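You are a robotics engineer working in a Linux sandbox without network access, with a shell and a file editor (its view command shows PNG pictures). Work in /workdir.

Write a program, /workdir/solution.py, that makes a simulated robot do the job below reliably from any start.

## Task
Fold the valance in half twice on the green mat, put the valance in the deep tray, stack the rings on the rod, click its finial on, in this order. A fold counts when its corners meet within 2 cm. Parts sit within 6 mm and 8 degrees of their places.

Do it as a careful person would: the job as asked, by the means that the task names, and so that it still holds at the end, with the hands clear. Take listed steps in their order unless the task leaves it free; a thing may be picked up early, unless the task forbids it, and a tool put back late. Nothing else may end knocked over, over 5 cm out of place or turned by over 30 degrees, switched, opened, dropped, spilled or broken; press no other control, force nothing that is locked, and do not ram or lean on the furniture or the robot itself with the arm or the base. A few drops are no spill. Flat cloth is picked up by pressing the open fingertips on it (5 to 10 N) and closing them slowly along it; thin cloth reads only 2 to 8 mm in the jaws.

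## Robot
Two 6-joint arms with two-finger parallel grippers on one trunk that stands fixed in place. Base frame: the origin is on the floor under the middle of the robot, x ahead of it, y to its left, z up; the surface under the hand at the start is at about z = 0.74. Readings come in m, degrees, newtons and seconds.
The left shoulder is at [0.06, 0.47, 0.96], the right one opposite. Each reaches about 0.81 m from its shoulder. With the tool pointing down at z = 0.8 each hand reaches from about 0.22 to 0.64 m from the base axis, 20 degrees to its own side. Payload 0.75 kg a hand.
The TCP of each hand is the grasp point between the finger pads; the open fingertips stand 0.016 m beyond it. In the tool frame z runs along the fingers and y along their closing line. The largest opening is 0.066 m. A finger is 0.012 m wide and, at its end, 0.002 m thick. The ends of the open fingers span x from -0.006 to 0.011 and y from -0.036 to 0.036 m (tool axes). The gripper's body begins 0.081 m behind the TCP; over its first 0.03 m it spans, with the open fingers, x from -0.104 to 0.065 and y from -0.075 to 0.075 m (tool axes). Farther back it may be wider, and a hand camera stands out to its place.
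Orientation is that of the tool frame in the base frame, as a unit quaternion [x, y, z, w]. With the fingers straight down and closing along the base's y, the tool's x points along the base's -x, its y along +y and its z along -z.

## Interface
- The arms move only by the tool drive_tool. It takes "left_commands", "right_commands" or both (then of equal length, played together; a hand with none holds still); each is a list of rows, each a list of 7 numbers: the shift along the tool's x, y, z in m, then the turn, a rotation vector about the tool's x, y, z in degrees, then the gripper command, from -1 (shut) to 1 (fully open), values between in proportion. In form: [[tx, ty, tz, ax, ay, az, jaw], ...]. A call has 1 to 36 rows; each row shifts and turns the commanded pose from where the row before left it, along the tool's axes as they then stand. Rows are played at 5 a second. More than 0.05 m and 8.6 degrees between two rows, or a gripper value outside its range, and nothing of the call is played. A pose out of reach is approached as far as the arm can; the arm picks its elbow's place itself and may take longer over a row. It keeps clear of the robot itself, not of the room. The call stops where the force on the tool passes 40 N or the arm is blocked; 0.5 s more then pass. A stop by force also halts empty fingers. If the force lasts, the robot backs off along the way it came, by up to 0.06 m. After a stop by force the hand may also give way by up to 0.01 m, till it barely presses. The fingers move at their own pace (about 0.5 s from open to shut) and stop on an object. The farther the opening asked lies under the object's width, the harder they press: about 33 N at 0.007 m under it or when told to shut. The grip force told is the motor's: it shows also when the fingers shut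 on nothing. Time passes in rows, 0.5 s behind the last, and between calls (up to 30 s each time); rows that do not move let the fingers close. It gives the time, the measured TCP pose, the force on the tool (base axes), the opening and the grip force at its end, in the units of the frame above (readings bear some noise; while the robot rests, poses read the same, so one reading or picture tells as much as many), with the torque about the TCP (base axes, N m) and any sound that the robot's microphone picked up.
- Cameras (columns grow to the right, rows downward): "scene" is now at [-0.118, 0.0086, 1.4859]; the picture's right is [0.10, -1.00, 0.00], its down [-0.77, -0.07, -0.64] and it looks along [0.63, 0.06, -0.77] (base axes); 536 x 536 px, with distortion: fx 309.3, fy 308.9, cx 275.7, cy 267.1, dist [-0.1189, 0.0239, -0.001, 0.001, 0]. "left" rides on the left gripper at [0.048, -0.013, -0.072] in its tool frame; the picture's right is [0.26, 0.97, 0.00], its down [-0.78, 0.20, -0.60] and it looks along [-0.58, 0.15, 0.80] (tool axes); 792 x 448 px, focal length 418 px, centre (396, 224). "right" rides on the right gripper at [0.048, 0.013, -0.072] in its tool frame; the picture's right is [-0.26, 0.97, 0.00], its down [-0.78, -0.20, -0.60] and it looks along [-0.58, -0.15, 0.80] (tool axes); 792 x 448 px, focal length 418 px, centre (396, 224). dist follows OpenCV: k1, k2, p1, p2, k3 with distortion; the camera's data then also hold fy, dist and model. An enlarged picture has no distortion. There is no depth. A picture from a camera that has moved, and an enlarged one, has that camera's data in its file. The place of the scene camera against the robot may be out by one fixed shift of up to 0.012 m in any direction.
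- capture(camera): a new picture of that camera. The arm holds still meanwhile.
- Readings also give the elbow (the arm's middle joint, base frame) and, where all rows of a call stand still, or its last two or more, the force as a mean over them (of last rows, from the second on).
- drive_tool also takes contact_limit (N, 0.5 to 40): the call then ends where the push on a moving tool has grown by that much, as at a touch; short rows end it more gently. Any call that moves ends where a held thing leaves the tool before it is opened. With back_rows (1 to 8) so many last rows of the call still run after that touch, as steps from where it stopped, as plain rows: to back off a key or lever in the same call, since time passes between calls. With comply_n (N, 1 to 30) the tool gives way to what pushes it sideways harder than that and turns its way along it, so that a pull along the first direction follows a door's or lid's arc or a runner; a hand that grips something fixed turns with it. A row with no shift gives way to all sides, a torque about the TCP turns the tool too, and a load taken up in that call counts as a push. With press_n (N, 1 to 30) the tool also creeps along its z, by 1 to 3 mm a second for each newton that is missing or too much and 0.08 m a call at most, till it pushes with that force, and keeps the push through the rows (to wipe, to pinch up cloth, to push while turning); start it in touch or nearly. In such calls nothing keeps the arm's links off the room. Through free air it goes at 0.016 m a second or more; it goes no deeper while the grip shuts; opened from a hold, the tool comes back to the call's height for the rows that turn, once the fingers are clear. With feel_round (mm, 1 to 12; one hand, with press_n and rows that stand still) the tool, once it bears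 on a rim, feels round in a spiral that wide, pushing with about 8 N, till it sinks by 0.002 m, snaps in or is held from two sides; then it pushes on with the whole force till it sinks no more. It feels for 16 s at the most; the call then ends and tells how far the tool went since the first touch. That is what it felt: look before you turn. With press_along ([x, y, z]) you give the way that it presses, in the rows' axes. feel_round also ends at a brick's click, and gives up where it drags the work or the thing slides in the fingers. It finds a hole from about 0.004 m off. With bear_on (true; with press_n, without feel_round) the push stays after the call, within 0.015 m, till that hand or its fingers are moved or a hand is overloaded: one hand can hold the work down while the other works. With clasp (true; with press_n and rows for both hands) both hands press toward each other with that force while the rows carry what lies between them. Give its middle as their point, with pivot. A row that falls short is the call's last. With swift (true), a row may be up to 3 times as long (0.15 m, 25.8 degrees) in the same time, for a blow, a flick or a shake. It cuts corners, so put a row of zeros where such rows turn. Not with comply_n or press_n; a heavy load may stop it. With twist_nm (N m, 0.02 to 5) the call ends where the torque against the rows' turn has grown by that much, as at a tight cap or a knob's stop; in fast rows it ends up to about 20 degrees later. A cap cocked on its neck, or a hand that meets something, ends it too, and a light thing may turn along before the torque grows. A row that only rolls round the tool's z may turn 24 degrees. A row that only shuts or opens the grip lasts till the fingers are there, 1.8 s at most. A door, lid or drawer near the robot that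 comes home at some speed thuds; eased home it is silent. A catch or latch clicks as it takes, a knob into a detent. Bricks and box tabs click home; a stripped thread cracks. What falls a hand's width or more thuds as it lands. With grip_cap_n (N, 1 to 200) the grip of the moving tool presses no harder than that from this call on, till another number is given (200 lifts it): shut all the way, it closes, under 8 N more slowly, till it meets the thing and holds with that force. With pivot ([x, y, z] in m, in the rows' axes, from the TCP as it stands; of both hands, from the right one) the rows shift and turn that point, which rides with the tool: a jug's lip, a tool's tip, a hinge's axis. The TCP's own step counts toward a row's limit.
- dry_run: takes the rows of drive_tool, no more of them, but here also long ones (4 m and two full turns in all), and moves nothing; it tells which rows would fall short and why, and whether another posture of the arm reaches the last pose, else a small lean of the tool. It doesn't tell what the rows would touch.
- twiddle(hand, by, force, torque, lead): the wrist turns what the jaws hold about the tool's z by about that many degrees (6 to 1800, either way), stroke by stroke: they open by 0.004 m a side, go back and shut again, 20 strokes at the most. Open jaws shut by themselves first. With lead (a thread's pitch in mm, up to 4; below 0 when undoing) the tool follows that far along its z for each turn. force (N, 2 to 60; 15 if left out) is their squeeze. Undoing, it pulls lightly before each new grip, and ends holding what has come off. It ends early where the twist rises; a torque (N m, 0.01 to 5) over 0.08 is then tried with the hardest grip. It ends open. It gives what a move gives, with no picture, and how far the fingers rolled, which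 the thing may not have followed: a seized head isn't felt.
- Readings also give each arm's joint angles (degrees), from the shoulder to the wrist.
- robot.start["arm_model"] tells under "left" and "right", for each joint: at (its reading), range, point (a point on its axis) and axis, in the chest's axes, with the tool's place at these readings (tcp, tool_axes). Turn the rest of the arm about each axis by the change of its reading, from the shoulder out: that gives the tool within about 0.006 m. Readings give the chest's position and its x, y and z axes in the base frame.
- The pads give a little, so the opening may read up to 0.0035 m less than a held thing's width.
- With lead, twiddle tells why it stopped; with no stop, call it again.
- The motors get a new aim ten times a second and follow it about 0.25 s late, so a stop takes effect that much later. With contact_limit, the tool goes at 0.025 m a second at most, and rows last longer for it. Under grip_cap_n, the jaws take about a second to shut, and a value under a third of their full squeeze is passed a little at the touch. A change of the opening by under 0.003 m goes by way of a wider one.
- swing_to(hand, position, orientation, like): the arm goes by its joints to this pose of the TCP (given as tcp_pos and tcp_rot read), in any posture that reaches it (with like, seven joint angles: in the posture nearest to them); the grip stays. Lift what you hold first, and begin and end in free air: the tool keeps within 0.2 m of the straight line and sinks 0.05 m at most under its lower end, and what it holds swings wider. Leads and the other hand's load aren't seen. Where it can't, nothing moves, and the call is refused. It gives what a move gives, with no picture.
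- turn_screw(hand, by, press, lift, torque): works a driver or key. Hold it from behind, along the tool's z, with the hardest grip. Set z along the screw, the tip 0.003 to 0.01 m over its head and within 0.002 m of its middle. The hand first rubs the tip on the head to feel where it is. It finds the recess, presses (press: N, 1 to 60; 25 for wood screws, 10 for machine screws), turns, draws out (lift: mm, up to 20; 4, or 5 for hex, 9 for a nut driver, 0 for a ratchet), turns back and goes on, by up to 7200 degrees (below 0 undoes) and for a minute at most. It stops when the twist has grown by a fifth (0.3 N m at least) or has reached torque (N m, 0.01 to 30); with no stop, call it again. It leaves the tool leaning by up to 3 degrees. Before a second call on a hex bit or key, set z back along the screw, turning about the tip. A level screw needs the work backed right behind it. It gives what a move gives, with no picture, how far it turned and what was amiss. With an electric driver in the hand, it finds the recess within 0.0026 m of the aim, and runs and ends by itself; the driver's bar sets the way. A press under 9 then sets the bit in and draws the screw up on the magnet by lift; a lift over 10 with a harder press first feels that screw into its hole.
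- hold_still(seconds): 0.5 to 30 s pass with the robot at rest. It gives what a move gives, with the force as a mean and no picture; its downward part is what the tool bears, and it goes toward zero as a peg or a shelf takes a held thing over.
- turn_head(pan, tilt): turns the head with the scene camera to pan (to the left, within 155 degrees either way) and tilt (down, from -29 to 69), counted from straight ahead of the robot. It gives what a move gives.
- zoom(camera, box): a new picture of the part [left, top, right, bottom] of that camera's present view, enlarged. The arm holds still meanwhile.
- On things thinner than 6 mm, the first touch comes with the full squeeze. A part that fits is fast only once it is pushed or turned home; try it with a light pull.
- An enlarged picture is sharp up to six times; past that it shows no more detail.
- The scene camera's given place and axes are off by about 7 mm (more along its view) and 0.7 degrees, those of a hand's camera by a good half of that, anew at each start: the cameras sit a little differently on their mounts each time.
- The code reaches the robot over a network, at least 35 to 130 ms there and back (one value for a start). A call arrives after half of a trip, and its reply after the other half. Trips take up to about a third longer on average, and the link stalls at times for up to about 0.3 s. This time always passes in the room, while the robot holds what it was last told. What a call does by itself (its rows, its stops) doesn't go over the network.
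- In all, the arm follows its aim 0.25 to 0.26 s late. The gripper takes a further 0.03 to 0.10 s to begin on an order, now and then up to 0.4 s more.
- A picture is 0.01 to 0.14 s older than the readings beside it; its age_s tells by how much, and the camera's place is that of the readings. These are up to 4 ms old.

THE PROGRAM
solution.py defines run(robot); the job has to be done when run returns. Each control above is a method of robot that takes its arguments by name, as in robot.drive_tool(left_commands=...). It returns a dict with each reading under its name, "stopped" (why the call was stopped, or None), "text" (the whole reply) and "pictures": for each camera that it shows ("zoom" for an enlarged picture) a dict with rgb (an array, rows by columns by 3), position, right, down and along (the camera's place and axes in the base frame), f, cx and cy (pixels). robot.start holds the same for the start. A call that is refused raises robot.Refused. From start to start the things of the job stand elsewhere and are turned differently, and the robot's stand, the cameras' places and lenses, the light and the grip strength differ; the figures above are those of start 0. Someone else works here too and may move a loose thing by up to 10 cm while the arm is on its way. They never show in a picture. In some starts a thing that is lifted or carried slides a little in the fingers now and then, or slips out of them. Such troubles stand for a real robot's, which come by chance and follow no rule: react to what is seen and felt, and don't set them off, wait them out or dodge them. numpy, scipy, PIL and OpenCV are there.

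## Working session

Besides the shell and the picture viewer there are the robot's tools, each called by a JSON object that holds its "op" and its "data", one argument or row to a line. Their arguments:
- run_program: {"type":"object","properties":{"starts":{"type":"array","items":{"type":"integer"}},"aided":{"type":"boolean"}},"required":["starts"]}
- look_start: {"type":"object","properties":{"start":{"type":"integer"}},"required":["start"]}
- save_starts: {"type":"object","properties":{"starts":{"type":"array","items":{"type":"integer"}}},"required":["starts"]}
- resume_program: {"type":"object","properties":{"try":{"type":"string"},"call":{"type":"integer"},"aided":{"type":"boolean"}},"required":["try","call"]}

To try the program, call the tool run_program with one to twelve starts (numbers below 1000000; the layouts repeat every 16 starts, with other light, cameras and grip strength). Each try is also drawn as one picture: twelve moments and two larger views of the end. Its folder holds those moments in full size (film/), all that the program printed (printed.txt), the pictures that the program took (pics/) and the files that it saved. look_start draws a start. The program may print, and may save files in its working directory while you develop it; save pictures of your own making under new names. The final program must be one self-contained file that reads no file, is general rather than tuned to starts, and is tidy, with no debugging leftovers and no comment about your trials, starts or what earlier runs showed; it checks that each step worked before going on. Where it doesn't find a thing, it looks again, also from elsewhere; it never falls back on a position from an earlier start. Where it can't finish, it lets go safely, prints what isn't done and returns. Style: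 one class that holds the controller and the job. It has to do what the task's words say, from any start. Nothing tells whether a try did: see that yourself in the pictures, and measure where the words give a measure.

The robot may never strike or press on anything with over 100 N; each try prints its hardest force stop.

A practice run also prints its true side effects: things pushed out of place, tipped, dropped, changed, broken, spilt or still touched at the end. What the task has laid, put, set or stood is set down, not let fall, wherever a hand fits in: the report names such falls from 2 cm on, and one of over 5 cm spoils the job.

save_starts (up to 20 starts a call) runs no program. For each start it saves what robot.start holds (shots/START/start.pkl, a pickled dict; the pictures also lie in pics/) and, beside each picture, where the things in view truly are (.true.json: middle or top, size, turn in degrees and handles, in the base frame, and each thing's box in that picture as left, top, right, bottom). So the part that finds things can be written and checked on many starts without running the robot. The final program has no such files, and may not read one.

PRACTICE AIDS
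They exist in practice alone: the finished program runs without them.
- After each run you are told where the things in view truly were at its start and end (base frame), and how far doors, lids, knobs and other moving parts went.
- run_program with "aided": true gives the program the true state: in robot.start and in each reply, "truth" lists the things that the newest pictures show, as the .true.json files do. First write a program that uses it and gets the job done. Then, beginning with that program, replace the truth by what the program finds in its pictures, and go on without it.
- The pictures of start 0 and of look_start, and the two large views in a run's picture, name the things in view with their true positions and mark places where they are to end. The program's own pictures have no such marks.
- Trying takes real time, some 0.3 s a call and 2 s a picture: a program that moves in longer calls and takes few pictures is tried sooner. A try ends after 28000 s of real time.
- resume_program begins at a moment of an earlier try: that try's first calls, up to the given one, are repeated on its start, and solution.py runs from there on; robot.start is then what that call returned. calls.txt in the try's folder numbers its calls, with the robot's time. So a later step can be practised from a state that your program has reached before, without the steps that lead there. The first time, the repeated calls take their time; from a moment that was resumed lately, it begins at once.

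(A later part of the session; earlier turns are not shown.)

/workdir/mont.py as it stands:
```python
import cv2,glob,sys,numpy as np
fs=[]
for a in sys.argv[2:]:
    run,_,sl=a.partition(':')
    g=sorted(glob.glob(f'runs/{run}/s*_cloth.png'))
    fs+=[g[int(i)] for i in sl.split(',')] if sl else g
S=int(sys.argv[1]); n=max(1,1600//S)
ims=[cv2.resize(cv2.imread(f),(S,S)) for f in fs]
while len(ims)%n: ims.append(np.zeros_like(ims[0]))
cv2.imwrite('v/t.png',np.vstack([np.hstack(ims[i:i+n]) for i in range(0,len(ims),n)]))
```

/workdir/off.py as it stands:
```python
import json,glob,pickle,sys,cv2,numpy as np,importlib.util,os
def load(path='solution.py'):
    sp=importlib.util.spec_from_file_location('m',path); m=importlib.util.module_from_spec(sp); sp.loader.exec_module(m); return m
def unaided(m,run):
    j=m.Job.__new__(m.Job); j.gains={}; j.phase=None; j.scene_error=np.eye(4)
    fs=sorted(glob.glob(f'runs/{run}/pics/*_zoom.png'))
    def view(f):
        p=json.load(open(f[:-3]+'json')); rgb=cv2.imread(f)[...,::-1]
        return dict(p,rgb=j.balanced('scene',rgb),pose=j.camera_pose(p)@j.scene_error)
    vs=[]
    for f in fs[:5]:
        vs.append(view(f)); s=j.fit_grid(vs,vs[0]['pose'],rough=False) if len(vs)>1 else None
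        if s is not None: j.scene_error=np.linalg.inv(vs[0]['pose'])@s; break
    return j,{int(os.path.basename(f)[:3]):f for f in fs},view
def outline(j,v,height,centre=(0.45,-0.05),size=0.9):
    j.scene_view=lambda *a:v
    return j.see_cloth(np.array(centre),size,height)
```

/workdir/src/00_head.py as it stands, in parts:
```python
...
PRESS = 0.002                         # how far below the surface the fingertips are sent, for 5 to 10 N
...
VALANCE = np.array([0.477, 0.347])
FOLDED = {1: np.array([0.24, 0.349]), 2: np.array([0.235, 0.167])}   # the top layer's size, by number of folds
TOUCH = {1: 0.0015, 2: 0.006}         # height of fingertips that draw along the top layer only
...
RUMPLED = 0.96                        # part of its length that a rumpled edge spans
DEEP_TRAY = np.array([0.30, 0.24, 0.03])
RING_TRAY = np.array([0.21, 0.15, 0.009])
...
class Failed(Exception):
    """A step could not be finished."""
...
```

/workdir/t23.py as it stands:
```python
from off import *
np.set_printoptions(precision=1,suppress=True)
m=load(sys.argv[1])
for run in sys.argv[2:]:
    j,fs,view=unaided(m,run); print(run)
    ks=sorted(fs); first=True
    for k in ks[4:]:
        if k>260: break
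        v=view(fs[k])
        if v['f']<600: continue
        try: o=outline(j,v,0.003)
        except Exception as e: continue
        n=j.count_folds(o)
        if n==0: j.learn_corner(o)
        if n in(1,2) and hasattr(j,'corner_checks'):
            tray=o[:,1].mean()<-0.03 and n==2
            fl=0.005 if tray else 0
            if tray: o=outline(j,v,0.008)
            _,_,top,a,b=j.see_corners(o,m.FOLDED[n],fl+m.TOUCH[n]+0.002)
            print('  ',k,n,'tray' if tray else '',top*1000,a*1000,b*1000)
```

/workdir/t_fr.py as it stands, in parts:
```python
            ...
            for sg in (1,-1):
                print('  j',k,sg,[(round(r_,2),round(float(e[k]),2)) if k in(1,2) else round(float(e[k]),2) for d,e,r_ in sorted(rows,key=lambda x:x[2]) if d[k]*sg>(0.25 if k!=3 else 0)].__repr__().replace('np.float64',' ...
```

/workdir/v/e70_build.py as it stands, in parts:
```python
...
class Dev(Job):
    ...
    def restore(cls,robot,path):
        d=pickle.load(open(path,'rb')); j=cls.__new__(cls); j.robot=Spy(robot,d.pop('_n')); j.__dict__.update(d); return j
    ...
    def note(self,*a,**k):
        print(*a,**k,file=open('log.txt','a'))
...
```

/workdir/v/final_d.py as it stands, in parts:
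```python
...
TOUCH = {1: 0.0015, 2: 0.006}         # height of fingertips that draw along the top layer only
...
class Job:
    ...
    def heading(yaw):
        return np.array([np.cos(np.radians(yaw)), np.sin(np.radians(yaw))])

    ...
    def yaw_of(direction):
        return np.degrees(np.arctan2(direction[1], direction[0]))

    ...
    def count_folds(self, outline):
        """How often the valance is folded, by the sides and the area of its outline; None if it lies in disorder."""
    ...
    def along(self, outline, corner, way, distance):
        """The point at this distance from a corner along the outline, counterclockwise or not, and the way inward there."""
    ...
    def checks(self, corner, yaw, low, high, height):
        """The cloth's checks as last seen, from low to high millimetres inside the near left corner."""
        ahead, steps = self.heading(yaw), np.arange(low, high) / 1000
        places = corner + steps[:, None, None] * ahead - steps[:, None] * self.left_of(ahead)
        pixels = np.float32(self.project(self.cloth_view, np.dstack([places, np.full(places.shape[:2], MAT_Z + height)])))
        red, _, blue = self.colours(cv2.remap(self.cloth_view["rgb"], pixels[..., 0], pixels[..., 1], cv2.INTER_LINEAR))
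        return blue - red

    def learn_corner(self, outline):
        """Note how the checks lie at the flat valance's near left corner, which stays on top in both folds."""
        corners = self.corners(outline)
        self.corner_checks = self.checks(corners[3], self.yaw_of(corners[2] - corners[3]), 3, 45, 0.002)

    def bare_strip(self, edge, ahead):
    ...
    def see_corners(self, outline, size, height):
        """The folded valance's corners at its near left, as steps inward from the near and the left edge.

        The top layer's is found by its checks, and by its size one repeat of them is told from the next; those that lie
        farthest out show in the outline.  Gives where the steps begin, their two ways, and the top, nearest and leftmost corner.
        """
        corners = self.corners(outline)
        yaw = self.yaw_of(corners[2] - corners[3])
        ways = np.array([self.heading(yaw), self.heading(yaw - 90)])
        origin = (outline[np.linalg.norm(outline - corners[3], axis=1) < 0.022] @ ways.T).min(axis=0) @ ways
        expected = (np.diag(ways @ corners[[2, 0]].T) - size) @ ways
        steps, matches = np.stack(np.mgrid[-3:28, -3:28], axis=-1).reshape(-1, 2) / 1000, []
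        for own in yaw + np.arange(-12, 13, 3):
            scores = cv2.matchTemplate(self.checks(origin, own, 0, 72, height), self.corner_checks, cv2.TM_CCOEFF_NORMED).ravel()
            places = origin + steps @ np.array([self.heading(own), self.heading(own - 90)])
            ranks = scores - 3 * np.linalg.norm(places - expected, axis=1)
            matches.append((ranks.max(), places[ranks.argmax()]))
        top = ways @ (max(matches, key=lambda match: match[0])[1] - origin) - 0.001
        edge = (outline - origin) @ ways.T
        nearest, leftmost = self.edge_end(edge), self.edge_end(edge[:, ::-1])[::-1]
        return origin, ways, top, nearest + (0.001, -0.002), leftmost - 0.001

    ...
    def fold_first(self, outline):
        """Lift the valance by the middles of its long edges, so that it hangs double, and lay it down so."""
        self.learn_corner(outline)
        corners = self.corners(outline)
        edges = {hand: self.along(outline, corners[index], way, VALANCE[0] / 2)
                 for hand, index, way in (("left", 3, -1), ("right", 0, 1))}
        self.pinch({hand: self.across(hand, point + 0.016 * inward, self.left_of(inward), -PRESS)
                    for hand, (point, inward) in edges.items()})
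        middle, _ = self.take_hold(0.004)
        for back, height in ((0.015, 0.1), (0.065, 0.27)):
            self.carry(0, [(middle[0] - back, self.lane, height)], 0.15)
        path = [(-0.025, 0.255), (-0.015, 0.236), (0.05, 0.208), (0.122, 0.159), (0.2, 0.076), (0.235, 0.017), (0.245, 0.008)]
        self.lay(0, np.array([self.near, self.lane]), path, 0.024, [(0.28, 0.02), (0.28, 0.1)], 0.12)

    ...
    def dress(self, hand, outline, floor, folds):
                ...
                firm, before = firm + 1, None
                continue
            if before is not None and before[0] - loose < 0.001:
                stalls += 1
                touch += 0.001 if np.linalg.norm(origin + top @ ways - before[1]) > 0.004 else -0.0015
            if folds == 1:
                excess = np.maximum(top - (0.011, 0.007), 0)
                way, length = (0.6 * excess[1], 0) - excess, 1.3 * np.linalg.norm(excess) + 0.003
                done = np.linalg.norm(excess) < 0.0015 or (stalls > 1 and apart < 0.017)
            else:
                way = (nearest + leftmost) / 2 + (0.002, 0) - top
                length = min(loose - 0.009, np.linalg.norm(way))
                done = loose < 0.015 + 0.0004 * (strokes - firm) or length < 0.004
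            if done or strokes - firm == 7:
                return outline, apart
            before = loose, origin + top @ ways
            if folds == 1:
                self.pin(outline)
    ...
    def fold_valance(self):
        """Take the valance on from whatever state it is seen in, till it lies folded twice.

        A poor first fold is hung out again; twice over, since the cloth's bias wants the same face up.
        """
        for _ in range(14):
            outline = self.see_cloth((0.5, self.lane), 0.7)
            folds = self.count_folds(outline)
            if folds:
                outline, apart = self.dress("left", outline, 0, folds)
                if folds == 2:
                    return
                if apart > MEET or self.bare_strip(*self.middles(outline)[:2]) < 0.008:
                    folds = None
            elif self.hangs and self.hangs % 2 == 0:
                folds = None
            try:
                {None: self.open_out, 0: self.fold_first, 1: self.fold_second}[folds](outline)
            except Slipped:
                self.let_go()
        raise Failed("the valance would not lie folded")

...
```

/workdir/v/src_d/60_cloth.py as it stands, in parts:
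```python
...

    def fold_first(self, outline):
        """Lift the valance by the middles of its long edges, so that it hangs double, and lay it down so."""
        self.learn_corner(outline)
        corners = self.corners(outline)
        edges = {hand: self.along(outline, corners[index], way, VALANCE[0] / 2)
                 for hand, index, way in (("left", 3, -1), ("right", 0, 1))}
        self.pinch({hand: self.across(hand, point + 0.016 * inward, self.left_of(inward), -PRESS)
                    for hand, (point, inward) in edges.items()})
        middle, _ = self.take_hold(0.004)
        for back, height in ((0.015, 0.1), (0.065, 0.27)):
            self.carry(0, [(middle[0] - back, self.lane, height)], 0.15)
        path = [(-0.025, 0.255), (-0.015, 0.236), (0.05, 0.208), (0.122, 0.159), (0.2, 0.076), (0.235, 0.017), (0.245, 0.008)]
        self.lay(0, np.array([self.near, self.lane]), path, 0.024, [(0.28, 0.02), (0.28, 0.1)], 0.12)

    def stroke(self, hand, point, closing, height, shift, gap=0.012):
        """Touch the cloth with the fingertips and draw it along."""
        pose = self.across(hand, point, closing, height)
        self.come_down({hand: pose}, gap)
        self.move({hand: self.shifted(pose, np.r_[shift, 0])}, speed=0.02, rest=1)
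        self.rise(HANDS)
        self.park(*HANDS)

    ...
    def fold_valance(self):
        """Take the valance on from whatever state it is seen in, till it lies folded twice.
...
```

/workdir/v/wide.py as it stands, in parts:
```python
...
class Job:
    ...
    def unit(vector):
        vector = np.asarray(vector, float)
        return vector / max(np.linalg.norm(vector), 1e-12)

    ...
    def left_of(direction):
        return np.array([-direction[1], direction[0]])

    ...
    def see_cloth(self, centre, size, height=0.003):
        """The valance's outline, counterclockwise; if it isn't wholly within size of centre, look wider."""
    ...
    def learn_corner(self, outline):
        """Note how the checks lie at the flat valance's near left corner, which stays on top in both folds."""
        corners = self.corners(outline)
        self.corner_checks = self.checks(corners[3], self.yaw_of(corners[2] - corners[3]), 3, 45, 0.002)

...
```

View /workdir/v/t.png

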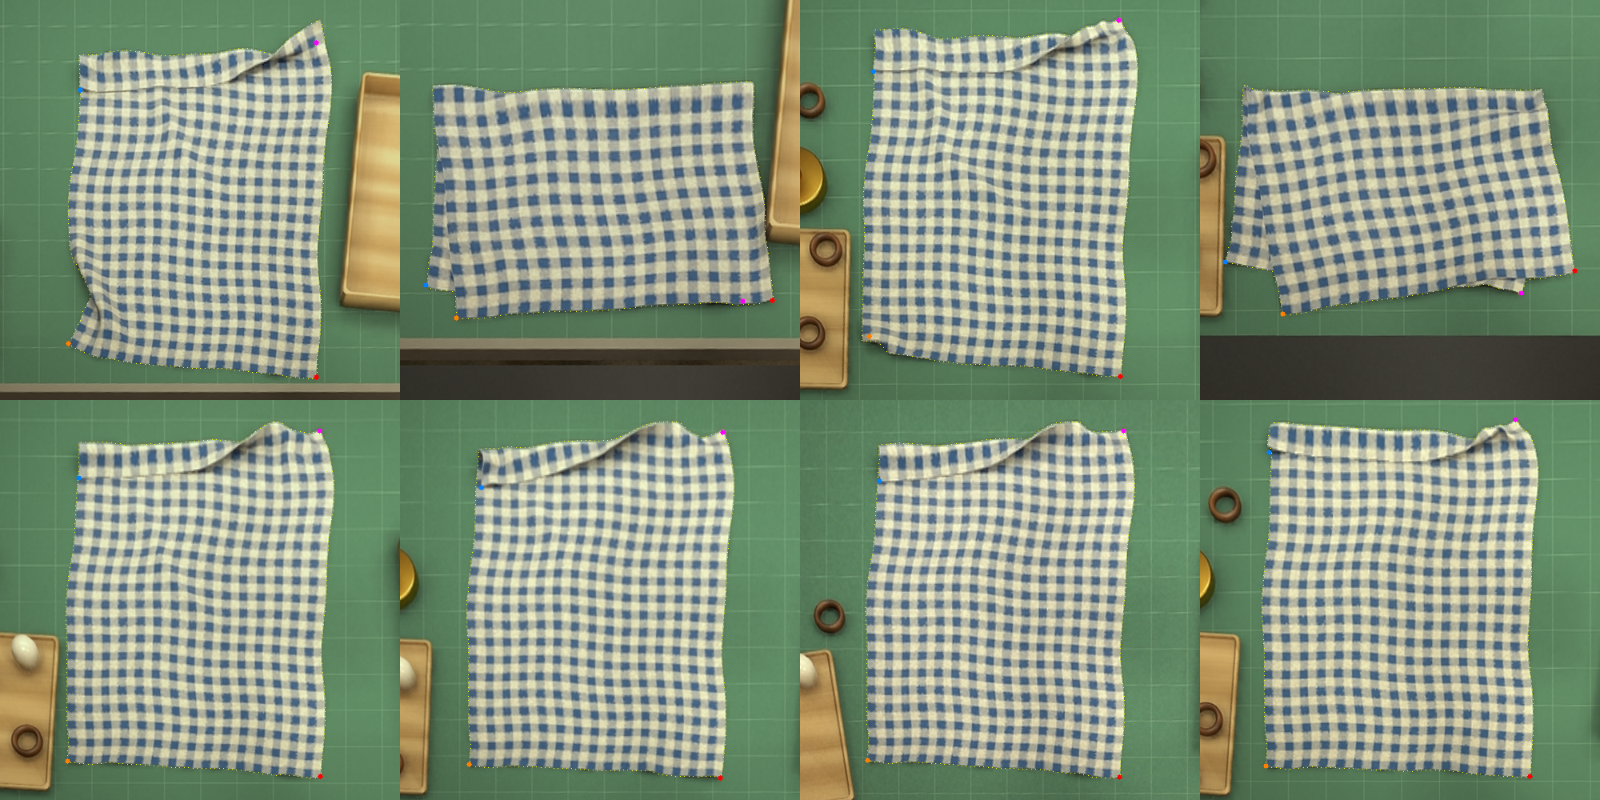

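```bash
cd /workdir; cat > t25.py <<'E'
import glob,re,ast,numpy as np
R=[]
for run in sorted(glob.glob('runs/*')):
    try: L=open(run+'/log.txt').read().split('\n')
    except: continue
    if int(run[5:8])<85: continue
    for i,l in enumerate(L):
        if l.startswith('CHECKPOINT folds0 ') and L[i-1].startswith('corners'):
            c=np.array(ast.literal_eval(L[i-1][8:])); u=(c[1]-c[0])/np.linalg.norm(c[1]-c[0])
            g=[re.match(r'TRUTH (\w+) (\[\[.*\]\]) top (\S+) open (\S+) gaps (.*)',x) for x in L[i:]]; g=[x for x in g if x]
            f=np.array(ast.literal_eval(g[0][2])) if g else np.zeros((4,3))
            R.append((round((c[3]-c[0])@u),run[5:].replace('start',''),(f[3]-f[2])[:2].tolist()))
R.sort(); print(len(R)); print([r[0] for r in R]); print(R[-14:]); print(R[:6])
E
python3 t25.py; grep 'CHECKPOINT folds0 ' runs/139_start481/log.txt runs/140_start470/log.txt
python3 - <<'E'
import re
s=open('/workdir/src/60_cloth.py').read()
s=s.replace('''        self.learn_corner(outline)
        corners = self.corners(outline)
        edges =''','''        outline = self.straighten(outline)
        self.learn_corner(outline)
        corners = self.corners(outline)
        edges =''')
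s=s.replace('''    def fold_first(self, outline):''','''    def straighten(self, outline):
        """Draw out a tuck in the flat valance's left edge, which shows in that the near corner lies too far ahead."""
        for _ in range(3):
            corners = self.corners(outline)
            ahead = self.unit(corners[1] - corners[0])
            lead = (corners[3] - corners[0]) @ ahead
            self.note('lead', lead * 1000)
            if lead < TUCKED:
                break
            inward = -self.left_of(ahead)
            self.stroke("left", corners[3] + 0.012 * ahead + 0.02 * inward, inward, -PRESS, (0.012 - lead) * ahead - 0.004 * inward)
            outline = self.see_cloth((0.5, self.lane), 0.7)
        return outline

    def fold_first(self, outline):''')
open('/workdir/src/60_cloth.py','w').write(s)
s=open('/workdir/src/00_head.py').read()
s=s.replace('''DEEP_TRAY =''','''TUCKED = 0.032                        # a near left corner this far ahead of the right one has a tuck behind it
DEEP_TRAY =''',1)
open('/workdir/src/00_head.py','w').write(s)
E
cat > e78.py <<'E'
class T(Dev):
    def put_in_tray(self): pass
def pick(robot,paths):
    key=lambda p:np.linalg.norm(np.r_[pickle.load(open(p,'rb'))['state']['t']]-robot.start['t'])
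    return min(paths,key=key)
def run(robot):
    p=pick(robot,['/workdir/runs/140_start470/ck_folds0.pkl','/workdir/runs/139_start481/ck_folds0.pkl'])
    j=T.restore(robot,p); j.note(p,j.state['t'],robot.start['t']); j.fold_valance(); j.note('DONE')
E
./mk.sh e78.py
```

```text
79
[-16, 7, 9, 9, 11, 11, 11, 12, 12, 12, 12, 13, 13, 13, 13, 14, 14, 14, 14, 14, 15, 15, 15, 15, 15, 15, 16, 16, 16, 17, 17, 17, 17, 17, 17, 18, 18, 18, 18, 18, 18, 18, 19, 19, 19, 19, 19, 19, 19, 19, 19, 20, 20, 20, 21, 21, 21, 22, 22, 22, 22, 23, 23, 24, 24, 24, 25, 25, 26, 26, 26, 28, 30, 31, 33, 34, 36, 41, 46]
[(24, '129_469', [-4, -15]), (25, '090_414', [-2, -16]), (25, '129_416', [-2, -16]), (26, '090_419', [-1, -15]), (26, '119_470', [-4, -18]), (26, '122_470', [-5, -18]), (28, '090_412', [-35, -37]), (30, '122_469', [-3, -17]), (31, '109_438', [-3, -19]), (33, '099_431', [-6, -19]), (34, '099_424', [-3, -20]), (36, '140_440', [-10, -21]), (41, '140_470', [-36, -34]), (46, '139_481', [-62, -68])]
[(-16, '117_444', [-472, -17]), (7, '109_442', [-2, -14]), (9, '119_468', [-5, -17]), (9, '129_462', [-3, -18]), (11, '090_420', [-3, -15]), (11, '119_467', [-4, -17])]
runs/139_start481/log.txt:CHECKPOINT folds0 call 44 t 65.1
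runs/140_start470/log.txt:CHECKPOINT folds0 call 37 t 52.0
```

{"op": "resume_program", "data": {
  "try": "140_start470",
  "call": 37,
  "aided": true
}}

```text
start 470: the program ran to its end; ended at 146 s after 53 calls; force stops 0; side effects: none; picture: runs/142_start470/film.png
truly, at the start (base frame, m): valance middle [0.484, 0.111, 0.746], its own corners [[0.429, 0.089, 0.742], [0.381, -0.135, 0.745], [0.475, 0.137, 0.754], [0.603, 0.355, 0.742]], 60% lying open; green mat top [0.662, 0.119, 0.74], turned -90.0 degrees; order tray top [0.496, -0.274, 0.745], turned -95.0 degrees; curtain ring rod middle [0.617, 0.416, 0.785], turned -116.0 degrees; curtain ring middle [0.311, 0.45, 0.75], turned -90.0 degrees; curtain ring middle [0.484, 0.541, 0.745], turned -103.0 degrees; curtain ring middle [0.311, 0.38, 0.75], turned -69.0 degrees; curtain ring middle [0.364, 0.548, 0.745], turned -85.0 degrees; curtain ring middle [0.575, 0.513, 0.745], turned 91.0 degrees; ball finial middle [0.436, 0.362, 0.76], turned -115.0 degrees; curtain ring tray middle [0.38, 0.414, 0.744], turned -90.0 degrees; deep tray middle [0.496, -0.274, 0.755], turned -95.0 degrees
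truly, at the end (base frame, m): valance middle [0.403, 0.109, 0.745], its own corners [[0.286, 0.188, 0.741], [0.29, 0.191, 0.744], [0.287, 0.192, 0.745], [0.295, 0.191, 0.752]], 26% lying open; green mat top [0.662, 0.119, 0.74], turned -90.0 degrees; order tray top [0.496, -0.274, 0.745], turned -95.0 degrees; curtain ring rod middle [0.617, 0.416, 0.785], turned -116.0 degrees; curtain ring middle [0.311, 0.45, 0.75], turned -90.0 degrees; curtain ring middle [0.484, 0.541, 0.745], turned -103.0 degrees; curtain ring middle [0.311, 0.38, 0.75], turned -69.0 degrees; curtain ring middle [0.364, 0.548, 0.745], turned -85.0 degrees; curtain ring middle [0.575, 0.513, 0.745], turned 91.0 degrees; ball finial middle [0.436, 0.362, 0.76], turned -115.0 degrees; hem guide middle [0.325, -0.564, 0.748], turned -90.0 degrees; curtain ring tray middle [0.38, 0.414, 0.744], turned -90.0 degrees; bobbin case middle [0.4, -0.52, 0.747], turned -90.0 degrees; wound bobbin middle [0.4, -0.59, 0.746], turned -90.0 degrees; guide thumb nut middle [0.32, -0.655, 0.745], turned -90.0 degrees; bobbin cover middle [0.495, -0.525, 0.758], turned -90.0 degrees
```

{"op": "resume_program", "data": {
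  "try": "139_start481",
  "call": 44,
  "aided": true
}}

```text
start 481: the program crashed; ended at 744 s after 383 calls; force stops 0; side effects: none; picture: runs/143_start481/film.png
truly, at the start (base frame, m): valance middle [0.434, 0.011, 0.746], its own corners [[0.379, -0.011, 0.742], [0.331, -0.235, 0.745], [0.425, 0.037, 0.754], [0.553, 0.255, 0.742]], 60% lying open; green mat top [0.612, 0.019, 0.74], turned -90.0 degrees; order tray top [0.424, -0.368, 0.745], turned -87.0 degrees; curtain ring rod middle [0.518, 0.31, 0.785], turned -88.0 degrees; curtain ring middle [0.314, 0.291, 0.75], turned 15.0 degrees; curtain ring middle [0.425, 0.269, 0.75], turned -77.0 degrees; curtain ring middle [0.403, 0.347, 0.75], turned -133.0 degrees; curtain ring middle [0.417, 0.468, 0.745], turned -103.0 degrees; curtain ring middle [0.626, 0.293, 0.745], turned 119.0 degrees; ball finial middle [0.306, 0.545, 0.755], turned 1.0 degrees; curtain ring tray middle [0.35, 0.316, 0.744], turned -91.0 degrees; deep tray middle [0.424, -0.368, 0.755], turned -87.0 degrees
truly, at the end (base frame, m): valance middle [0.598, 0.045, 0.755], its own corners [[0.668, 0.214, 0.742], [0.587, -0.038, 0.741], [0.702, -0.147, 0.751], [0.477, 0.215, 0.741]], 36% lying open; green mat top [0.612, 0.019, 0.74], turned -90.0 degrees; order tray top [0.424, -0.368, 0.745], turned -87.0 degrees; curtain ring rod middle [0.518, 0.31, 0.785], turned -88.0 degrees; curtain ring middle [0.314, 0.291, 0.75], turned 15.0 degrees; curtain ring middle [0.425, 0.269, 0.75], turned -77.0 degrees; curtain ring middle [0.403, 0.347, 0.75], turned -133.0 degrees; curtain ring middle [0.417, 0.468, 0.745], turned -103.0 degrees; curtain ring middle [0.626, 0.293, 0.745], turned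 119.0 degrees; ball finial middle [0.306, 0.545, 0.755], turned 1.0 degrees; curtain ring tray middle [0.35, 0.316, 0.744], turned -91.0 degrees; deep tray middle [0.424, -0.368, 0.755], turned -87.0 degrees; bobbin case middle [0.35, -0.62, 0.747], turned -90.0 degrees; hem guide middle [0.275, -0.664, 0.748], turned -90.0 degrees; bobbin cover middle [0.445, -0.625, 0.758], turned -90.0 degrees; wound bobbin middle [0.35, -0.69, 0.746], turned -90.0 degrees
OUT OF REACH 280
OUT OF REACH 281
OUT OF REACH 289
OUT OF REACH 290
OUT OF REACH 298
OUT OF REACH 299
OUT OF REACH 311
OUT OF REACH 312
OUT OF REACH 320
OUT OF REACH 321
OUT OF REACH 329
OUT OF REACH 330
OUT OF REACH 342
OUT OF REACH 343
OUT OF REACH 351
OUT OF REACH 352
OUT OF REACH 359
OUT OF REACH 360
OUT OF REACH 372
OUT OF REACH 373
OUT OF REACH 380
OUT OF REACH 381
OUT OF REACH 388
OUT OF REACH 389
OUT OF REACH 401
OUT OF REACH 402
OUT OF REACH 409
OUT OF REACH 410
OUT OF REACH 417
OUT OF REACH 418
Traceback (most recent call last):
  File "solution.py", line 1594, in run
    j=T.restore(robot,p); j.note(p,j.state['t'],robot.start['t']); j.fold_valance(); j.note('DONE')
                                                                   ~~~~~~~~~~~~~~^^
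  File "solution.py", line 1084, in fold_valance
    raise Failed("the valance would not lie folded")
<run_path>.Failed: the valance would not lie folded
```

```bash
cd /workdir; cp v/final_d.py solution.py; grep -E '^(TRUTH|lead|top|pinched|SLIP|bare)' runs/142_start470/log.txt | cut -c1-150 | head -14; echo; grep -E '^(TRUTH|lead|top|pinched|SLIP|bare)' runs/143_start481/log.txt | cut -c1-150 | head -42; python3 mont.py 320 142_start470:0,1,2 143_start481:0,1,2,3,4,10,11,12,13,14,15,16
```

```text
TRUTH open [[264, -103, 1], [730, -104, 29], [664, 226, 7], [310, 242, 2]] top 0.769 open 0.89 gaps [467, 354, 518, 348, 337, 545]
lead 40.89891337092108
TRUTH open [[263, -104, 1], [726, -99, 32], [654, 231, 5], [284, 243, 2]] top 0.772 open 0.91 gaps [464, 370, 515, 348, 339, 560]
lead 18.765235048291284
pinched #50 t=72 [('l', [517.0, 226.0, 1.0], 5.2, 2.5, 8.8), ('r', [504.0, -90.0, 2.0], 6.4, 2.2, 11.2)]
TRUTH f1 [[296, -133, 2], [299, -122, 1], [298, 232, 1], [295, 220, 5]] top 0.755 open 0.51 gaps [11, 13, 365, 353, 354, 342]
TRUTH f1 [[296, -133, 2], [299, -122, 1], [298, 232, 1], [295, 220, 5]] top 0.755 open 0.51 gaps [11, 13, 365, 353, 354, 342]
top 1 [ 0.5 12.9] [ 3.3 -0. ] [ 3.3 -1. ] [14.6  1.   1.5] False 0
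TRUTH f1 [[293, -127, 4], [298, -120, 1], [300, 234, 1], [300, 226, 5]] top 0.754 open 0.51 gaps [9, 9, 361, 353, 354, 346]
top 1 [3.9 7.5] [3.1 3. ] [ 4.1 -1. ] [9.2 4.1 1.5] False 0
bare 0.016
pinched #74 t=117 [('r', [287.0, 60.0, 1.0], 8.5, 2.5, 8.6), ('l', [508.0, 49.0, 2.0], 3.7, 2.2, 8.5)]
TRUTH f2 [[291, 196, 1], [295, 199, 4], [293, 200, 5], [308, 202, 14]] top 0.772 open 0.26 gaps [6, 18, 6, 22, 2, 17]
TRUTH f2 [[291, 196, 1], [295, 199, 4], [293, 200, 5], [308, 202, 14]] top 0.772 open 0.26 gaps [6, 18, 6, 22, 2, 17]

TRUTH open [[258, -126, 1], [733, -124, 5], [665, 204, 5], [311, 210, 1]] top 0.761 open 0.91 gaps [475, 354, 524, 340, 335, 538]
lead 46.51305938927339
TRUTH open [[256, -130, 1], [725, -110, 5], [644, 218, 6], [284, 209, 1]] top 0.761 open 0.91 gaps [469, 360, 521, 340, 338, 544]
lead 29.398112922760564
pinched #57 t=86 [('l', [512.0, 208.0, 0.0], 7.3, 2.4, 7.9), ('r', [496.0, -112.0, 2.0], 8.3, 2.6, 8.1)]
TRUTH f1 [[268, -159, 1], [267, -126, 1], [292, 223, 2], [256, 191, 1]] top 0.755 open 0.53 gaps [33, 48, 383, 350, 350, 317]
TRUTH f1 [[268, -159, 1], [267, -126, 1], [292, 223, 2], [256, 191, 1]] top 0.755 open 0.53 gaps [33, 48, 383, 350, 350, 317]
top 1 [14.9  1.8] [1.7 5.9] [ 42.7 -28.9] [41.6 53.7  1.5] False 0
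TRUTH f1 [[267, -158, 1], [267, -125, 1], [288, 222, 2], [252, 189, 1]] top 0.755 open 0.52 gaps [33, 49, 381, 347, 348, 314]
top 1 [15.9  1.9] [1.  9.1] [ 43.9 -28.9] [41.8 57.3  0. ] False 1
TRUTH f1 [[267, -156, 1], [266, -123, 1], [281, 221, 1], [246, 187, 1]] top 0.756 open 0.52 gaps [33, 49, 377, 344, 344, 311]
top 1 [14.9  1.8] [2.5 3.3] [ 43.4 -28.2] [41.5 51.5  1. ] False 2
TRUTH f1 [[266, -155, 1], [265, -121, 1], [276, 219, 1], [241, 185, 1]] top 0.756 open 0.53 gaps [34, 49, 374, 341, 340, 307]
top 1 [14.9  1.8] [3.1 1. ] [ 43.5 -28.7] [42.  50.1  2. ] False 3
TRUTH f1 [[266, -154, 1], [265, -120, 1], [274, 217, 1], [239, 183, 1]] top 0.756 open 0.53 gaps [34, 49, 371, 338, 337, 304]
top 1 [14.9  1.8] [1.  7.9] [ 44.1 -29. ] [42.6 56.7  0.5] False 4
TRUTH f1 [[266, -154, 1], [265, -120, 1], [273, 216, 1], [237, 180, 1]] top 0.758 open 0.52 gaps [34, 51, 370, 335, 336, 301]
top 1 [14.9  1.8] [3.5 0.1] [ 45.6 -29.6] [44.1 51.5 -1. ] False 5
TRUTH f1 [[266, -154, 1], [265, -119, 1], [273, 216, 1], [236, 180, 1]] top 0.759 open 0.52 gaps [35, 52, 370, 335, 335, 300]
top 1 [14.9  1.8] [2.8 2.5] [ 46.3 -28.9] [44.1 53.7 -2.5] False 6
TRUTH open [[265, -151, 1], [265, -117, 1], [269, 213, 1], [231, 176, 1]] top 0.763 open 0.51 gaps [34, 53, 364, 329, 330, 295]
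top 1 [14.9  0.8] [ 3.6 -0. ] [ 47.5 -29.6] [44.7 52.9 -1.5] False 7
pinched #142 t=224 [('l', [265.0, 149.0, 1.0], 3.5, 2.4, 8.7), ('r', [298.0, -123.0, 3.0], 2.0, 3.6, 5.5)]
TRUTH open [[676, -121, 3], [683, -92, 21], [370, -25, 1], [691, 205, 8]] top 0.782 open 0.48 gaps [35, 395, 321, 326, 321, 297]
pinched #158 t=257 [('l', [519.0, 128.0, 1.0], 6.2, 2.4, 7.1), ('r', [413.0, -15.0, 2.0], 4.3, 2.4, 8.1)]
SLIP
TRUTH open [[560, -14, 1], [487, -129, 1], [598, -92, 1], [316, 163, 12]] top 0.799 open 0.35 gaps [136, 380, 87, 302, 117, 339]
pinched #172 t=284 [('l', [345.0, 127.0, 0.0], 7.4, 2.4, 7.8), ('r', [447.0, -112.0, 3.0], 7.4, 2.4, 8.3)]
TRUTH open [[416, 213, 1], [650, -150, 21], [579, -148, 1], [760, 183, 1]] top 0.783 open 0.47 gaps [432, 377, 396, 345, 74, 351]
pinched #186 t=321 [('l', [444.0, 184.0, 0.0], 8.7, 2.6, 8.2), ('r', [597.0, -115.0, 6.0], 4.4, 2.2, 8.9)]
TRUTH open [[705, 199, 7], [544, -106, 1], [685, -174, 1], [421, 158, 7]] top 0.801 open 0.41 gaps [345, 424, 374, 287, 157, 291]
pinched #200 t=352 [('l', [458.0, 137.0, 0.0], 6.6, 2.6, 8.2), ('r', [564.0, -118.0, 3.0], 7.9, 2.6, 8.4)]
TRUTH open [[508, 169, 6], [671, -98, 11], [519, -135, 1], [680, 191, 15]] top 0.831 open 0.37 gaps [313, 364, 304, 174, 157, 289]
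pinched #215 t=388 [('l', [506.0, 147.0, 1.0], 1.8, 0.0, 26.0), ('r', [524.0, -108.0, 4.0], 1.4, 1.9, 8.0)]
pinched #224 t=401 [('l', [508.0, 144.0, 1.0], 6.5, 2.4, 8.1), ('r', [529.0, -106.0, 3.0], 9.1, 2.4, 8.0)]
TRUTH open [[668, 211, 1], [569, -126, 1], [665, -163, 3], [463, 199, 4]] top 0.787 open 0.39 gaps [351, 415, 374, 205, 103, 342]
pinched #238 t=442 [('l', [507.0, 156.0, 0.0], 9.9, 11.3, 9.1), ('r', [587.0, -137.0, 5.0], 7.0, 2.4, 7.8)]
TRUTH open [[477, 205, 1], [631, -116, 14], [545, -145, 1], [669, 196, 11]] top 0.804 open 0.44 gaps [356, 363, 357, 192, 92, 314]
pinched #253 t=479 [('l', [486.0, 177.0, 2.0], 1.1, 0.0, 25.5), ('r', [566.0, -117.0, 4.0], 1.4, 0.0, 26.4)]
pinched #262 t=492 [('l', [489.0, 175.0, 1.0], 6.8, 0.0, 25.8), ('r', [567.0, -114.0, 3.0], 5.8, 0.0, 25.6)]
pinched #269 t=504 [('l', [489.0, 173.0, 1.0], 6.1, 2.4, 8.1), ('r', [567.0, -111.0, 4.0], 7.7, 2.4, 7.2)]
TRUTH open [[666, 210, 2], [584, -42, 1], [699, -151, 11], [465, 211, 4]] top 0.793 open 0.37 gaps [265, 431, 363, 201, 159, 280]
```

View /workdir/v/t.png

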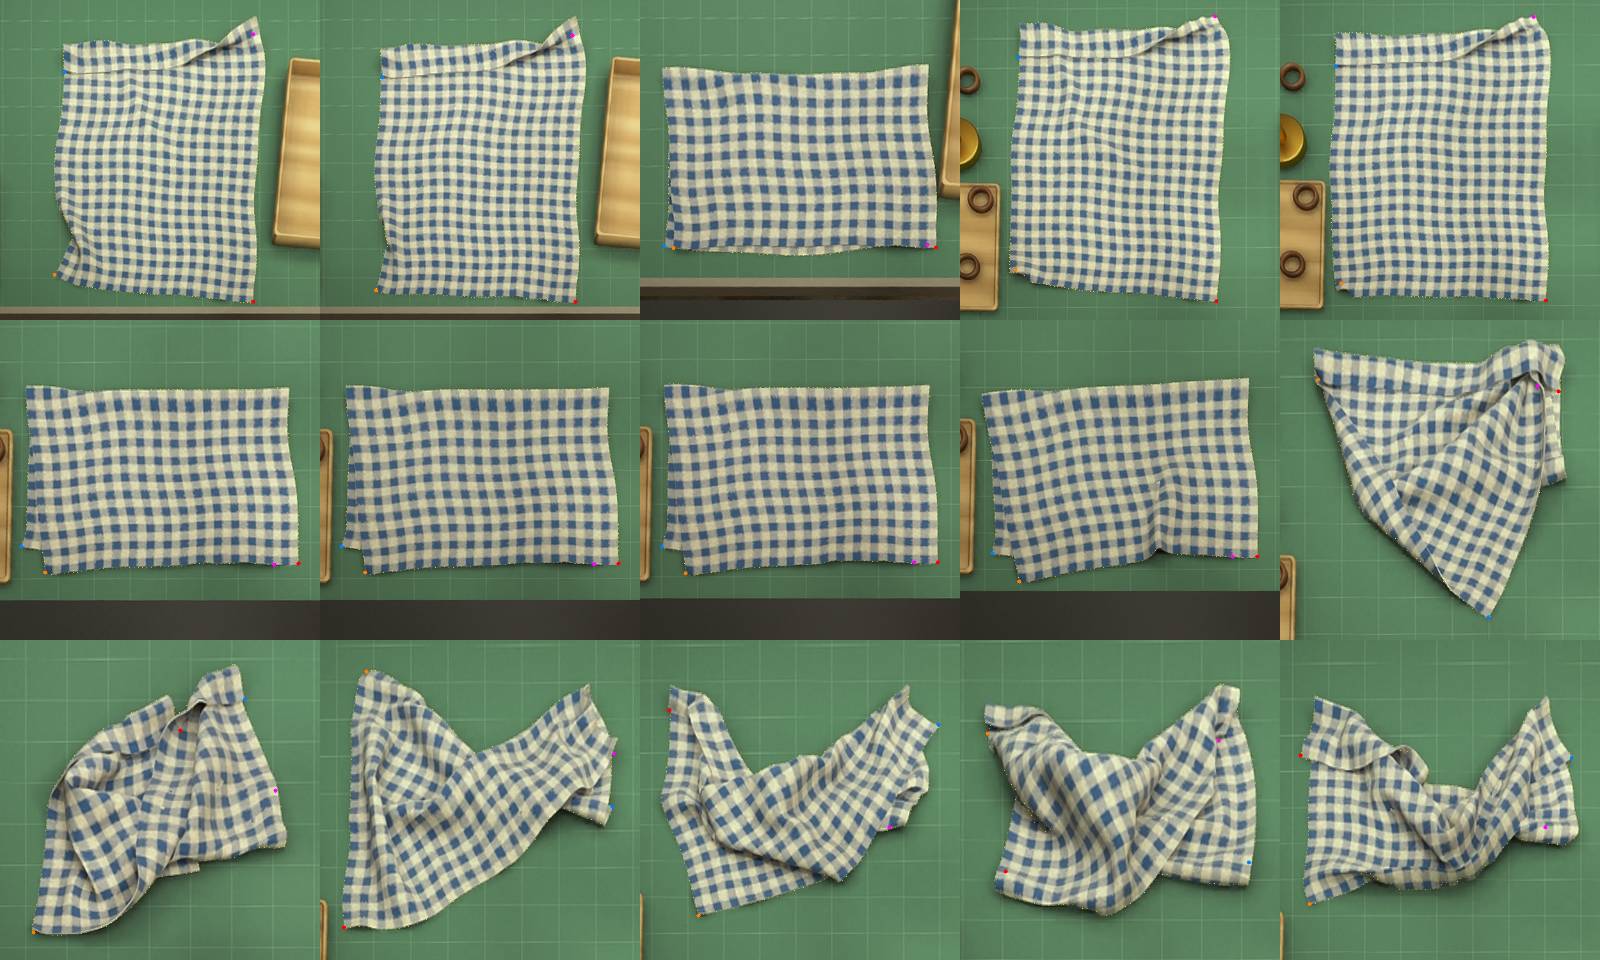

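```bash
cd /workdir; nproc; cat > t26.py <<'E'
from off import *
from multiprocessing import Pool
cv2.setNumThreads(1)
m=load('v/final_d.py')
def one(run):
    j=m.Job.__new__(m.Job); out=[]; ears=[]
    for f in sorted(glob.glob(run+'/s*_cloth.pkl'))[:22]:
        try:
            v,tr,off=pickle.load(open(f,'rb')); t=[x for x in tr if x['name']=='valance'][0]
            c=(np.array(t['own_corners'])+off); tray=c[:,2].min()>0.7445; fl=0.005*tray
            o=outline(j,v,fl+0.003,np.array(t['centre'][:2]),0.7 if t['lies_open']>0.4 else 0.42)
        except Exception as e: continue
        n=j.count_folds(o)
        if n==0:
            j.learn_corner(o); k=j.corners(o); p,i=j.along(o,k[3],1,0.07); ears.append((round((k[3]-p)@i*1000,1),f[5:-10]))
        if n in(1,2) and hasattr(j,'corner_checks'):
            k=j.corners(o); yaw=j.yaw_of(k[2]-k[3]); ways=np.array([j.heading(yaw),j.heading(yaw-90)])
            org=(o[np.linalg.norm(o-k[3],axis=1)<0.022]@ways.T).min(axis=0)@ways
            S=[cv2.matchTemplate(j.checks(org,own,0,96,fl+m.TOUCH[n]+0.002),j.corner_checks,cv2.TM_CCOEFF_NORMED) for own in yaw+np.arange(-12,13,3)]
            out.append(dict(f=f[5:-10],n=n,tray=tray,k=k,yaw=yaw,org=org,S=np.float16(S),true=c[3,:2]))
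    return out,ears
if __name__=='__main__':
    runs=[r for r in sorted(glob.glob('runs/*')) if r[5:8] in('109','119','122','129','139','140','142','143')]
    R=Pool(4).map(one,runs)
    pickle.dump(sum((r[0] for r in R),[]),open('v/t26.pkl','wb'))
    E=sorted(sum((r[1] for r in R),[])); print([e[0] for e in E]); print(E[-7:],E[:4])
E
time timeout 200 python3 t26.py 2>&1 | sed 's/np.float64//g'
```

```text
2
[(-0.5), (-0.4), (-0.3), (-0.3), (-0.3), (-0.3), (-0.2), (-0.1), (-0.1), (-0.0), (0.0), (-0.0), (0.1), (0.2), (0.4), (0.4), (0.4), (0.5), (0.5), (0.6), (0.6), (0.7), (0.7), (0.7), (0.7), (0.8), (0.8), (0.8), (0.8), (0.8), (0.9), (1.1), (1.1), (1.1), (1.2), (1.2), (1.2), (1.3), (1.3), (1.3), (1.4), (1.4), (1.4), (1.4), (1.5), (1.5), (1.7), (1.8), (1.8), (2.0), (2.1), (2.2), (2.3), (2.3), (5.7), (8.8), (8.9), (9.6), (9.6), (9.8), (12.3)]
[((5.7), '142_start470/s04'), ((8.8), '139_start481/s02'), ((8.9), '143_start481/s03'), ((9.6), '140_start470/s02'), ((9.6), '140_start470/s10'), ((9.8), '142_start470/s03'), ((12.3), '143_start481/s04')] [((-0.5), '139_start477/s02'), ((-0.4), '109_start445/s02'), ((-0.3), '119_start461/s02'), ((-0.3), '122_start461/s02')]
real	0m23.541s
user	0m38.774s
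sys	0m5.461s
```

```bash
cd /workdir; cat > t27.py <<'E'
import pickle,numpy as np
np.set_printoptions(precision=0,suppress=True)
D=pickle.load(open('v/t26.pkl','rb')); H=lambda a:np.array([np.cos(np.radians(a)),np.sin(np.radians(a))])
F={1:np.array([0.24,0.349]),2:np.array([0.235,0.167])}
def est(d,nx,ny,bias=(0,0),w=3):
    ways=np.array([H(d['yaw']),H(d['yaw']-90)]); ex=(np.diag(ways@d['k'][[2,0]].T)-F[d['n']]-np.array(bias)*(d['n']==2))@ways
    st=np.stack(np.mgrid[-3:nx,-3:ny],-1).reshape(-1,2)/1000; M=[]
    for S,own in zip(d['S'],d['yaw']+np.arange(-12,13,3)):
        pl=d['org']+st@np.array([H(own),H(own-90)]); r=S[:nx+3,:ny+3].astype(float).ravel()-w*np.linalg.norm(pl-ex,axis=1); M.append((r.max(),pl[r.argmax()]))
    return ways@(max(M,key=lambda m:m[0])[1]-d['true'])*1000, ways@(ex-d['true'])*1000, ways@(d['true']-d['org'])*1000
for n,tray in((1,0),(2,0),(2,1)):
    d=[x for x in D if x['n']==n and x['tray']==tray]; e=np.array([est(x,28,28)[1] for x in d]); print(n,tray,len(d),'expected err pct',np.percentile(e,[2,16,50,84,98],axis=0).T.tolist().__repr__()[:0],np.percentile(e,[2,16,50,84,98],axis=0).T)
for a in((28,28),(28,48),(40,48),(28,48,(0.003,0)),(28,48,(0.003,0.003))):
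    bad=[(x['f'].replace('_start','_'),est(x,*a)[0].round().astype(int).tolist(),est(x,*a)[2].round().astype(int).tolist()) for x in D if np.abs(est(x,*a)[0]).max()>10 and x['f'][:12] not in('139_start481','143_start481','140_start470')]
    print(a,len(bad),bad[:12])
E
time python3 t27.py
```

```text
1 0 237 expected err pct  [[ -8.  -5.   3.   5.  21.]
 [-16.   1.   2.   4.   4.]]
2 0 246 expected err pct  [[ -5.  -2.   1.   9.  15.]
 [-13. -11.   3.   5.   7.]]
2 1 164 expected err pct  [[-14.   2.   6.  12.  16.]
 [-13.  -9.  -4.   2.   8.]]
(28, 28) 2 [('139_440/s08', [24, -3], [-4, 27]), ('139_440/s10', [24, -2], [-4, 26])]
(28, 48) 2 [('139_440/s08', [24, -3], [-4, 27]), ('139_440/s10', [24, -2], [-4, 26])]
(40, 48) 2 [('139_440/s08', [24, -3], [-4, 27]), ('139_440/s10', [24, -2], [-4, 26])]
(28, 48, (0.003, 0)) 0 []
(28, 48, (0.003, 0.003)) 0 []
real	0m2.242s
user	0m2.316s
sys	0m0.016s
```

```bash
cd /workdir; sed -i 's/^for a in((28,28).*/for a in((28,48,(0.005,0)),(28,48,(0.008,0)),(28,48,(0.012,0)),(28,48,(0.005,-0.004))):/' t27.py; python3 t27.py | tail -4
python3 - <<'E'
s=open('/workdir/src/55_find.py').read()
s=s.replace('''        steps, matches = np.stack(np.mgrid[-3:28, -3:28], axis=-1).reshape(-1, 2) / 1000, []
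''','''        steps, matches = np.stack(np.mgrid[-3:28, -3:48], axis=-1).reshape(-1, 2) / 1000, []
''')
s=s.replace('''            scores = cv2.matchTemplate(self.checks(origin, own, 0, 72, height), self.corner_checks, cv2.TM_CCOEFF_NORMED).ravel()
''','''            scores = cv2.matchTemplate(self.checks(origin, own, 0, 92, height)[:72], self.corner_checks, cv2.TM_CCOEFF_NORMED).ravel()
''')
s=s.replace('''    def learn_corner(self, outline):
        """Note how the checks lie at the flat valance's near left corner, which stays on top in both folds."""
        corners = self.corners(outline)
        self.corner_checks = self.checks(corners[3], self.yaw_of(corners[2] - corners[3]), 3, 45, 0.002)
''','''    def dog_ear(self, outline):
        """How much of the flat valance's left edge is turned over at its near corner."""
        corner = self.corners(outline)[3]
        point, inward = self.along(outline, corner, 1, 0.07)
        missing = (corner - point) @ inward
        return missing if missing > 0.006 else 0.0

    def learn_corner(self, outline):
        """Note how the checks lie at the flat valance's near left corner, which stays on top in both folds."""
        corners = self.corners(outline)
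        ahead = self.unit(corners[2] - corners[3])
        self.corner_checks = self.checks(corners[3] - self.dog_ear(outline) * ahead, self.yaw_of(ahead), 3, 45, 0.002)
''')
open('/workdir/src/55_find.py','w').write(s)
s=open('/workdir/src/60_cloth.py').read()
s=s.replace('''        edges = {hand: self.along(outline, corners[index], way, VALANCE[0] / 2)
                 for hand, index, way in (("left", 3, -1), ("right", 0, 1))}
''','''        edges = {"left": self.along(outline, corners[3], -1, VALANCE[0] / 2 - self.dog_ear(outline)),
                 "right": self.along(outline, corners[0], 1, VALANCE[0] / 2)}
''')
s=s.replace('''                done = np.linalg.norm(excess) < 0.0015 or (stalls > 1 and apart < 0.017)
''','''                done = np.linalg.norm(excess) < 0.0015 or (stalls > 1 and not 0.017 < apart < 0.035)
''')
s=s.replace("for _ in range(14):","for _ in range(10):")
open('/workdir/src/60_cloth.py','w').write(s)
s=open('/workdir/src/00_head.py').read()
s=s.replace("np.array([0.235, 0.167])}   #","np.array([0.24, 0.167])}    #")
open('/workdir/src/00_head.py','w').write(s)
E
python3 build.py; cp solution.py v/cand.py; diff v/final_d.py v/cand.py; python3 t23.py v/cand.py 141_start491 | tail -8
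cat > e78.py <<'E'
class T(Dev):
    def open_out(self,o): raise Failed('rehang')
    def fold_second(self,o):
        if getattr(self,'second',0): raise Failed('again')
        self.second=1; super().fold_second(o)
def run(robot):
    j=T.restore(robot,'/workdir/runs/139_start481/ck_folds0.pkl')
    try: j.fold_valance(); j.note('DONE')
    except Failed as e: j.note('FAILED',e)
E
./mk.sh e78.py
```

```text
(28, 48, (0.005, 0)) 0 []
(28, 48, (0.008, 0)) 0 []
(28, 48, (0.012, 0)) 0 []
(28, 48, (0.005, -0.004)) 0 []
unused methods []
unused constants []
missing set()
1478 lines; longest 137
30c30
< FOLDED = {1: np.array([0.24, 0.349]), 2: np.array([0.235, 0.167])}   # the top layer's size, by number of folds
---
> FOLDED = {1: np.array([0.24, 0.349]), 2: np.array([0.24, 0.167])}    # the top layer's size, by number of folds
35a36
> TUCKED = 0.032                        # a near left corner this far ahead of the right one has a tuck behind it
779a781,787
>     def dog_ear(self, outline):
>         """How much of the flat valance's left edge is turned over at its near corner."""
>         corner = self.corners(outline)[3]
>         point, inward = self.along(outline, corner, 1, 0.07)
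>         missing = (corner - point) @ inward
>         return missing if missing > 0.006 else 0.0
> 
783c791,792
<         self.corner_checks = self.checks(corners[3], self.yaw_of(corners[2] - corners[3]), 3, 45, 0.002)
---
>         ahead = self.unit(corners[2] - corners[3])
>         self.corner_checks = self.checks(corners[3] - self.dog_ear(outline) * ahead, self.yaw_of(ahead), 3, 45, 0.002)
802c811
<         steps, matches = np.stack(np.mgrid[-3:28, -3:28], axis=-1).reshape(-1, 2) / 1000, []
---
>         steps, matches = np.stack(np.mgrid[-3:28, -3:48], axis=-1).reshape(-1, 2) / 1000, []
804c813
<             scores = cv2.matchTemplate(self.checks(origin, own, 0, 72, height), self.corner_checks, cv2.TM_CCOEFF_NORMED).ravel()
---
>             scores = cv2.matchTemplate(self.checks(origin, own, 0, 92, height)[:72], self.corner_checks, cv2.TM_CCOEFF_NORMED).ravel()
957a967,979
>     def straighten(self, outline):
>         """Draw out a tuck in the flat valance's left edge, which shows in that the near corner lies too far ahead."""
>         for _ in range(3):
>             corners = self.corners(outline)
>             ahead = self.unit(corners[1] - corners[0])
>             lead = (corners[3] - corners[0]) @ ahead
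>             if lead < TUCKED:
>                 break
>             inward = -self.left_of(ahead)
>             self.stroke("left", corners[3] + 0.012 * ahead + 0.02 * inward, inward, -PRESS, (0.012 - lead) * ahead - 0.004 * inward)
>             outline = self.see_cloth((0.5, self.lane), 0.7)
>         return outline
> 
959a982
>         outline = self.straighten(outline)
962,963c985,986
<         edges = {hand: self.along(outline, corners[index], way, VALANCE[0] / 2)
<                  for hand, index, way in (("left", 3, -1), ("right", 0, 1))}
---
>         edges = {"left": self.along(outline, corners[3], -1, VALANCE[0] / 2 - self.dog_ear(outline)),
>                  "right": self.along(outline, corners[0], 1, VALANCE[0] / 2)}
1008c1031
<                 done = np.linalg.norm(excess) < 0.0015 or (stalls > 1 and apart < 0.017)
---
>                 done = np.linalg.norm(excess) < 0.0015 or (stalls > 1 and not 0.017 < apart < 0.035)
1042c1065
<         for _ in range(14):
---
>         for _ in range(10):
   143 2  [13. 11.] [ 1.3 14.1] [10.6 -1. ]
   170 2 tray [25.1 30.3] [1.  8.5] [15.3 -0.7]
   171 2 tray [25.1 30.3] [1.  8.4] [14.4 -0.7]
   179 2 tray [24.3 31.4] [1.1 8.4] [13.5 -0.6]
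   187 2 tray [18.2 31.7] [1.4 8.1] [13.9 -0.7]
   195 2 tray [15.5 33.3] [1.4 7.1] [ 7.9 -0.4]
   196 2 tray [15.3 32.3] [1.3 7.9] [ 7.8 -0.6]
   205 2 tray [15.4 28.2] [1.6 2.8] [7.2 0.8]
```

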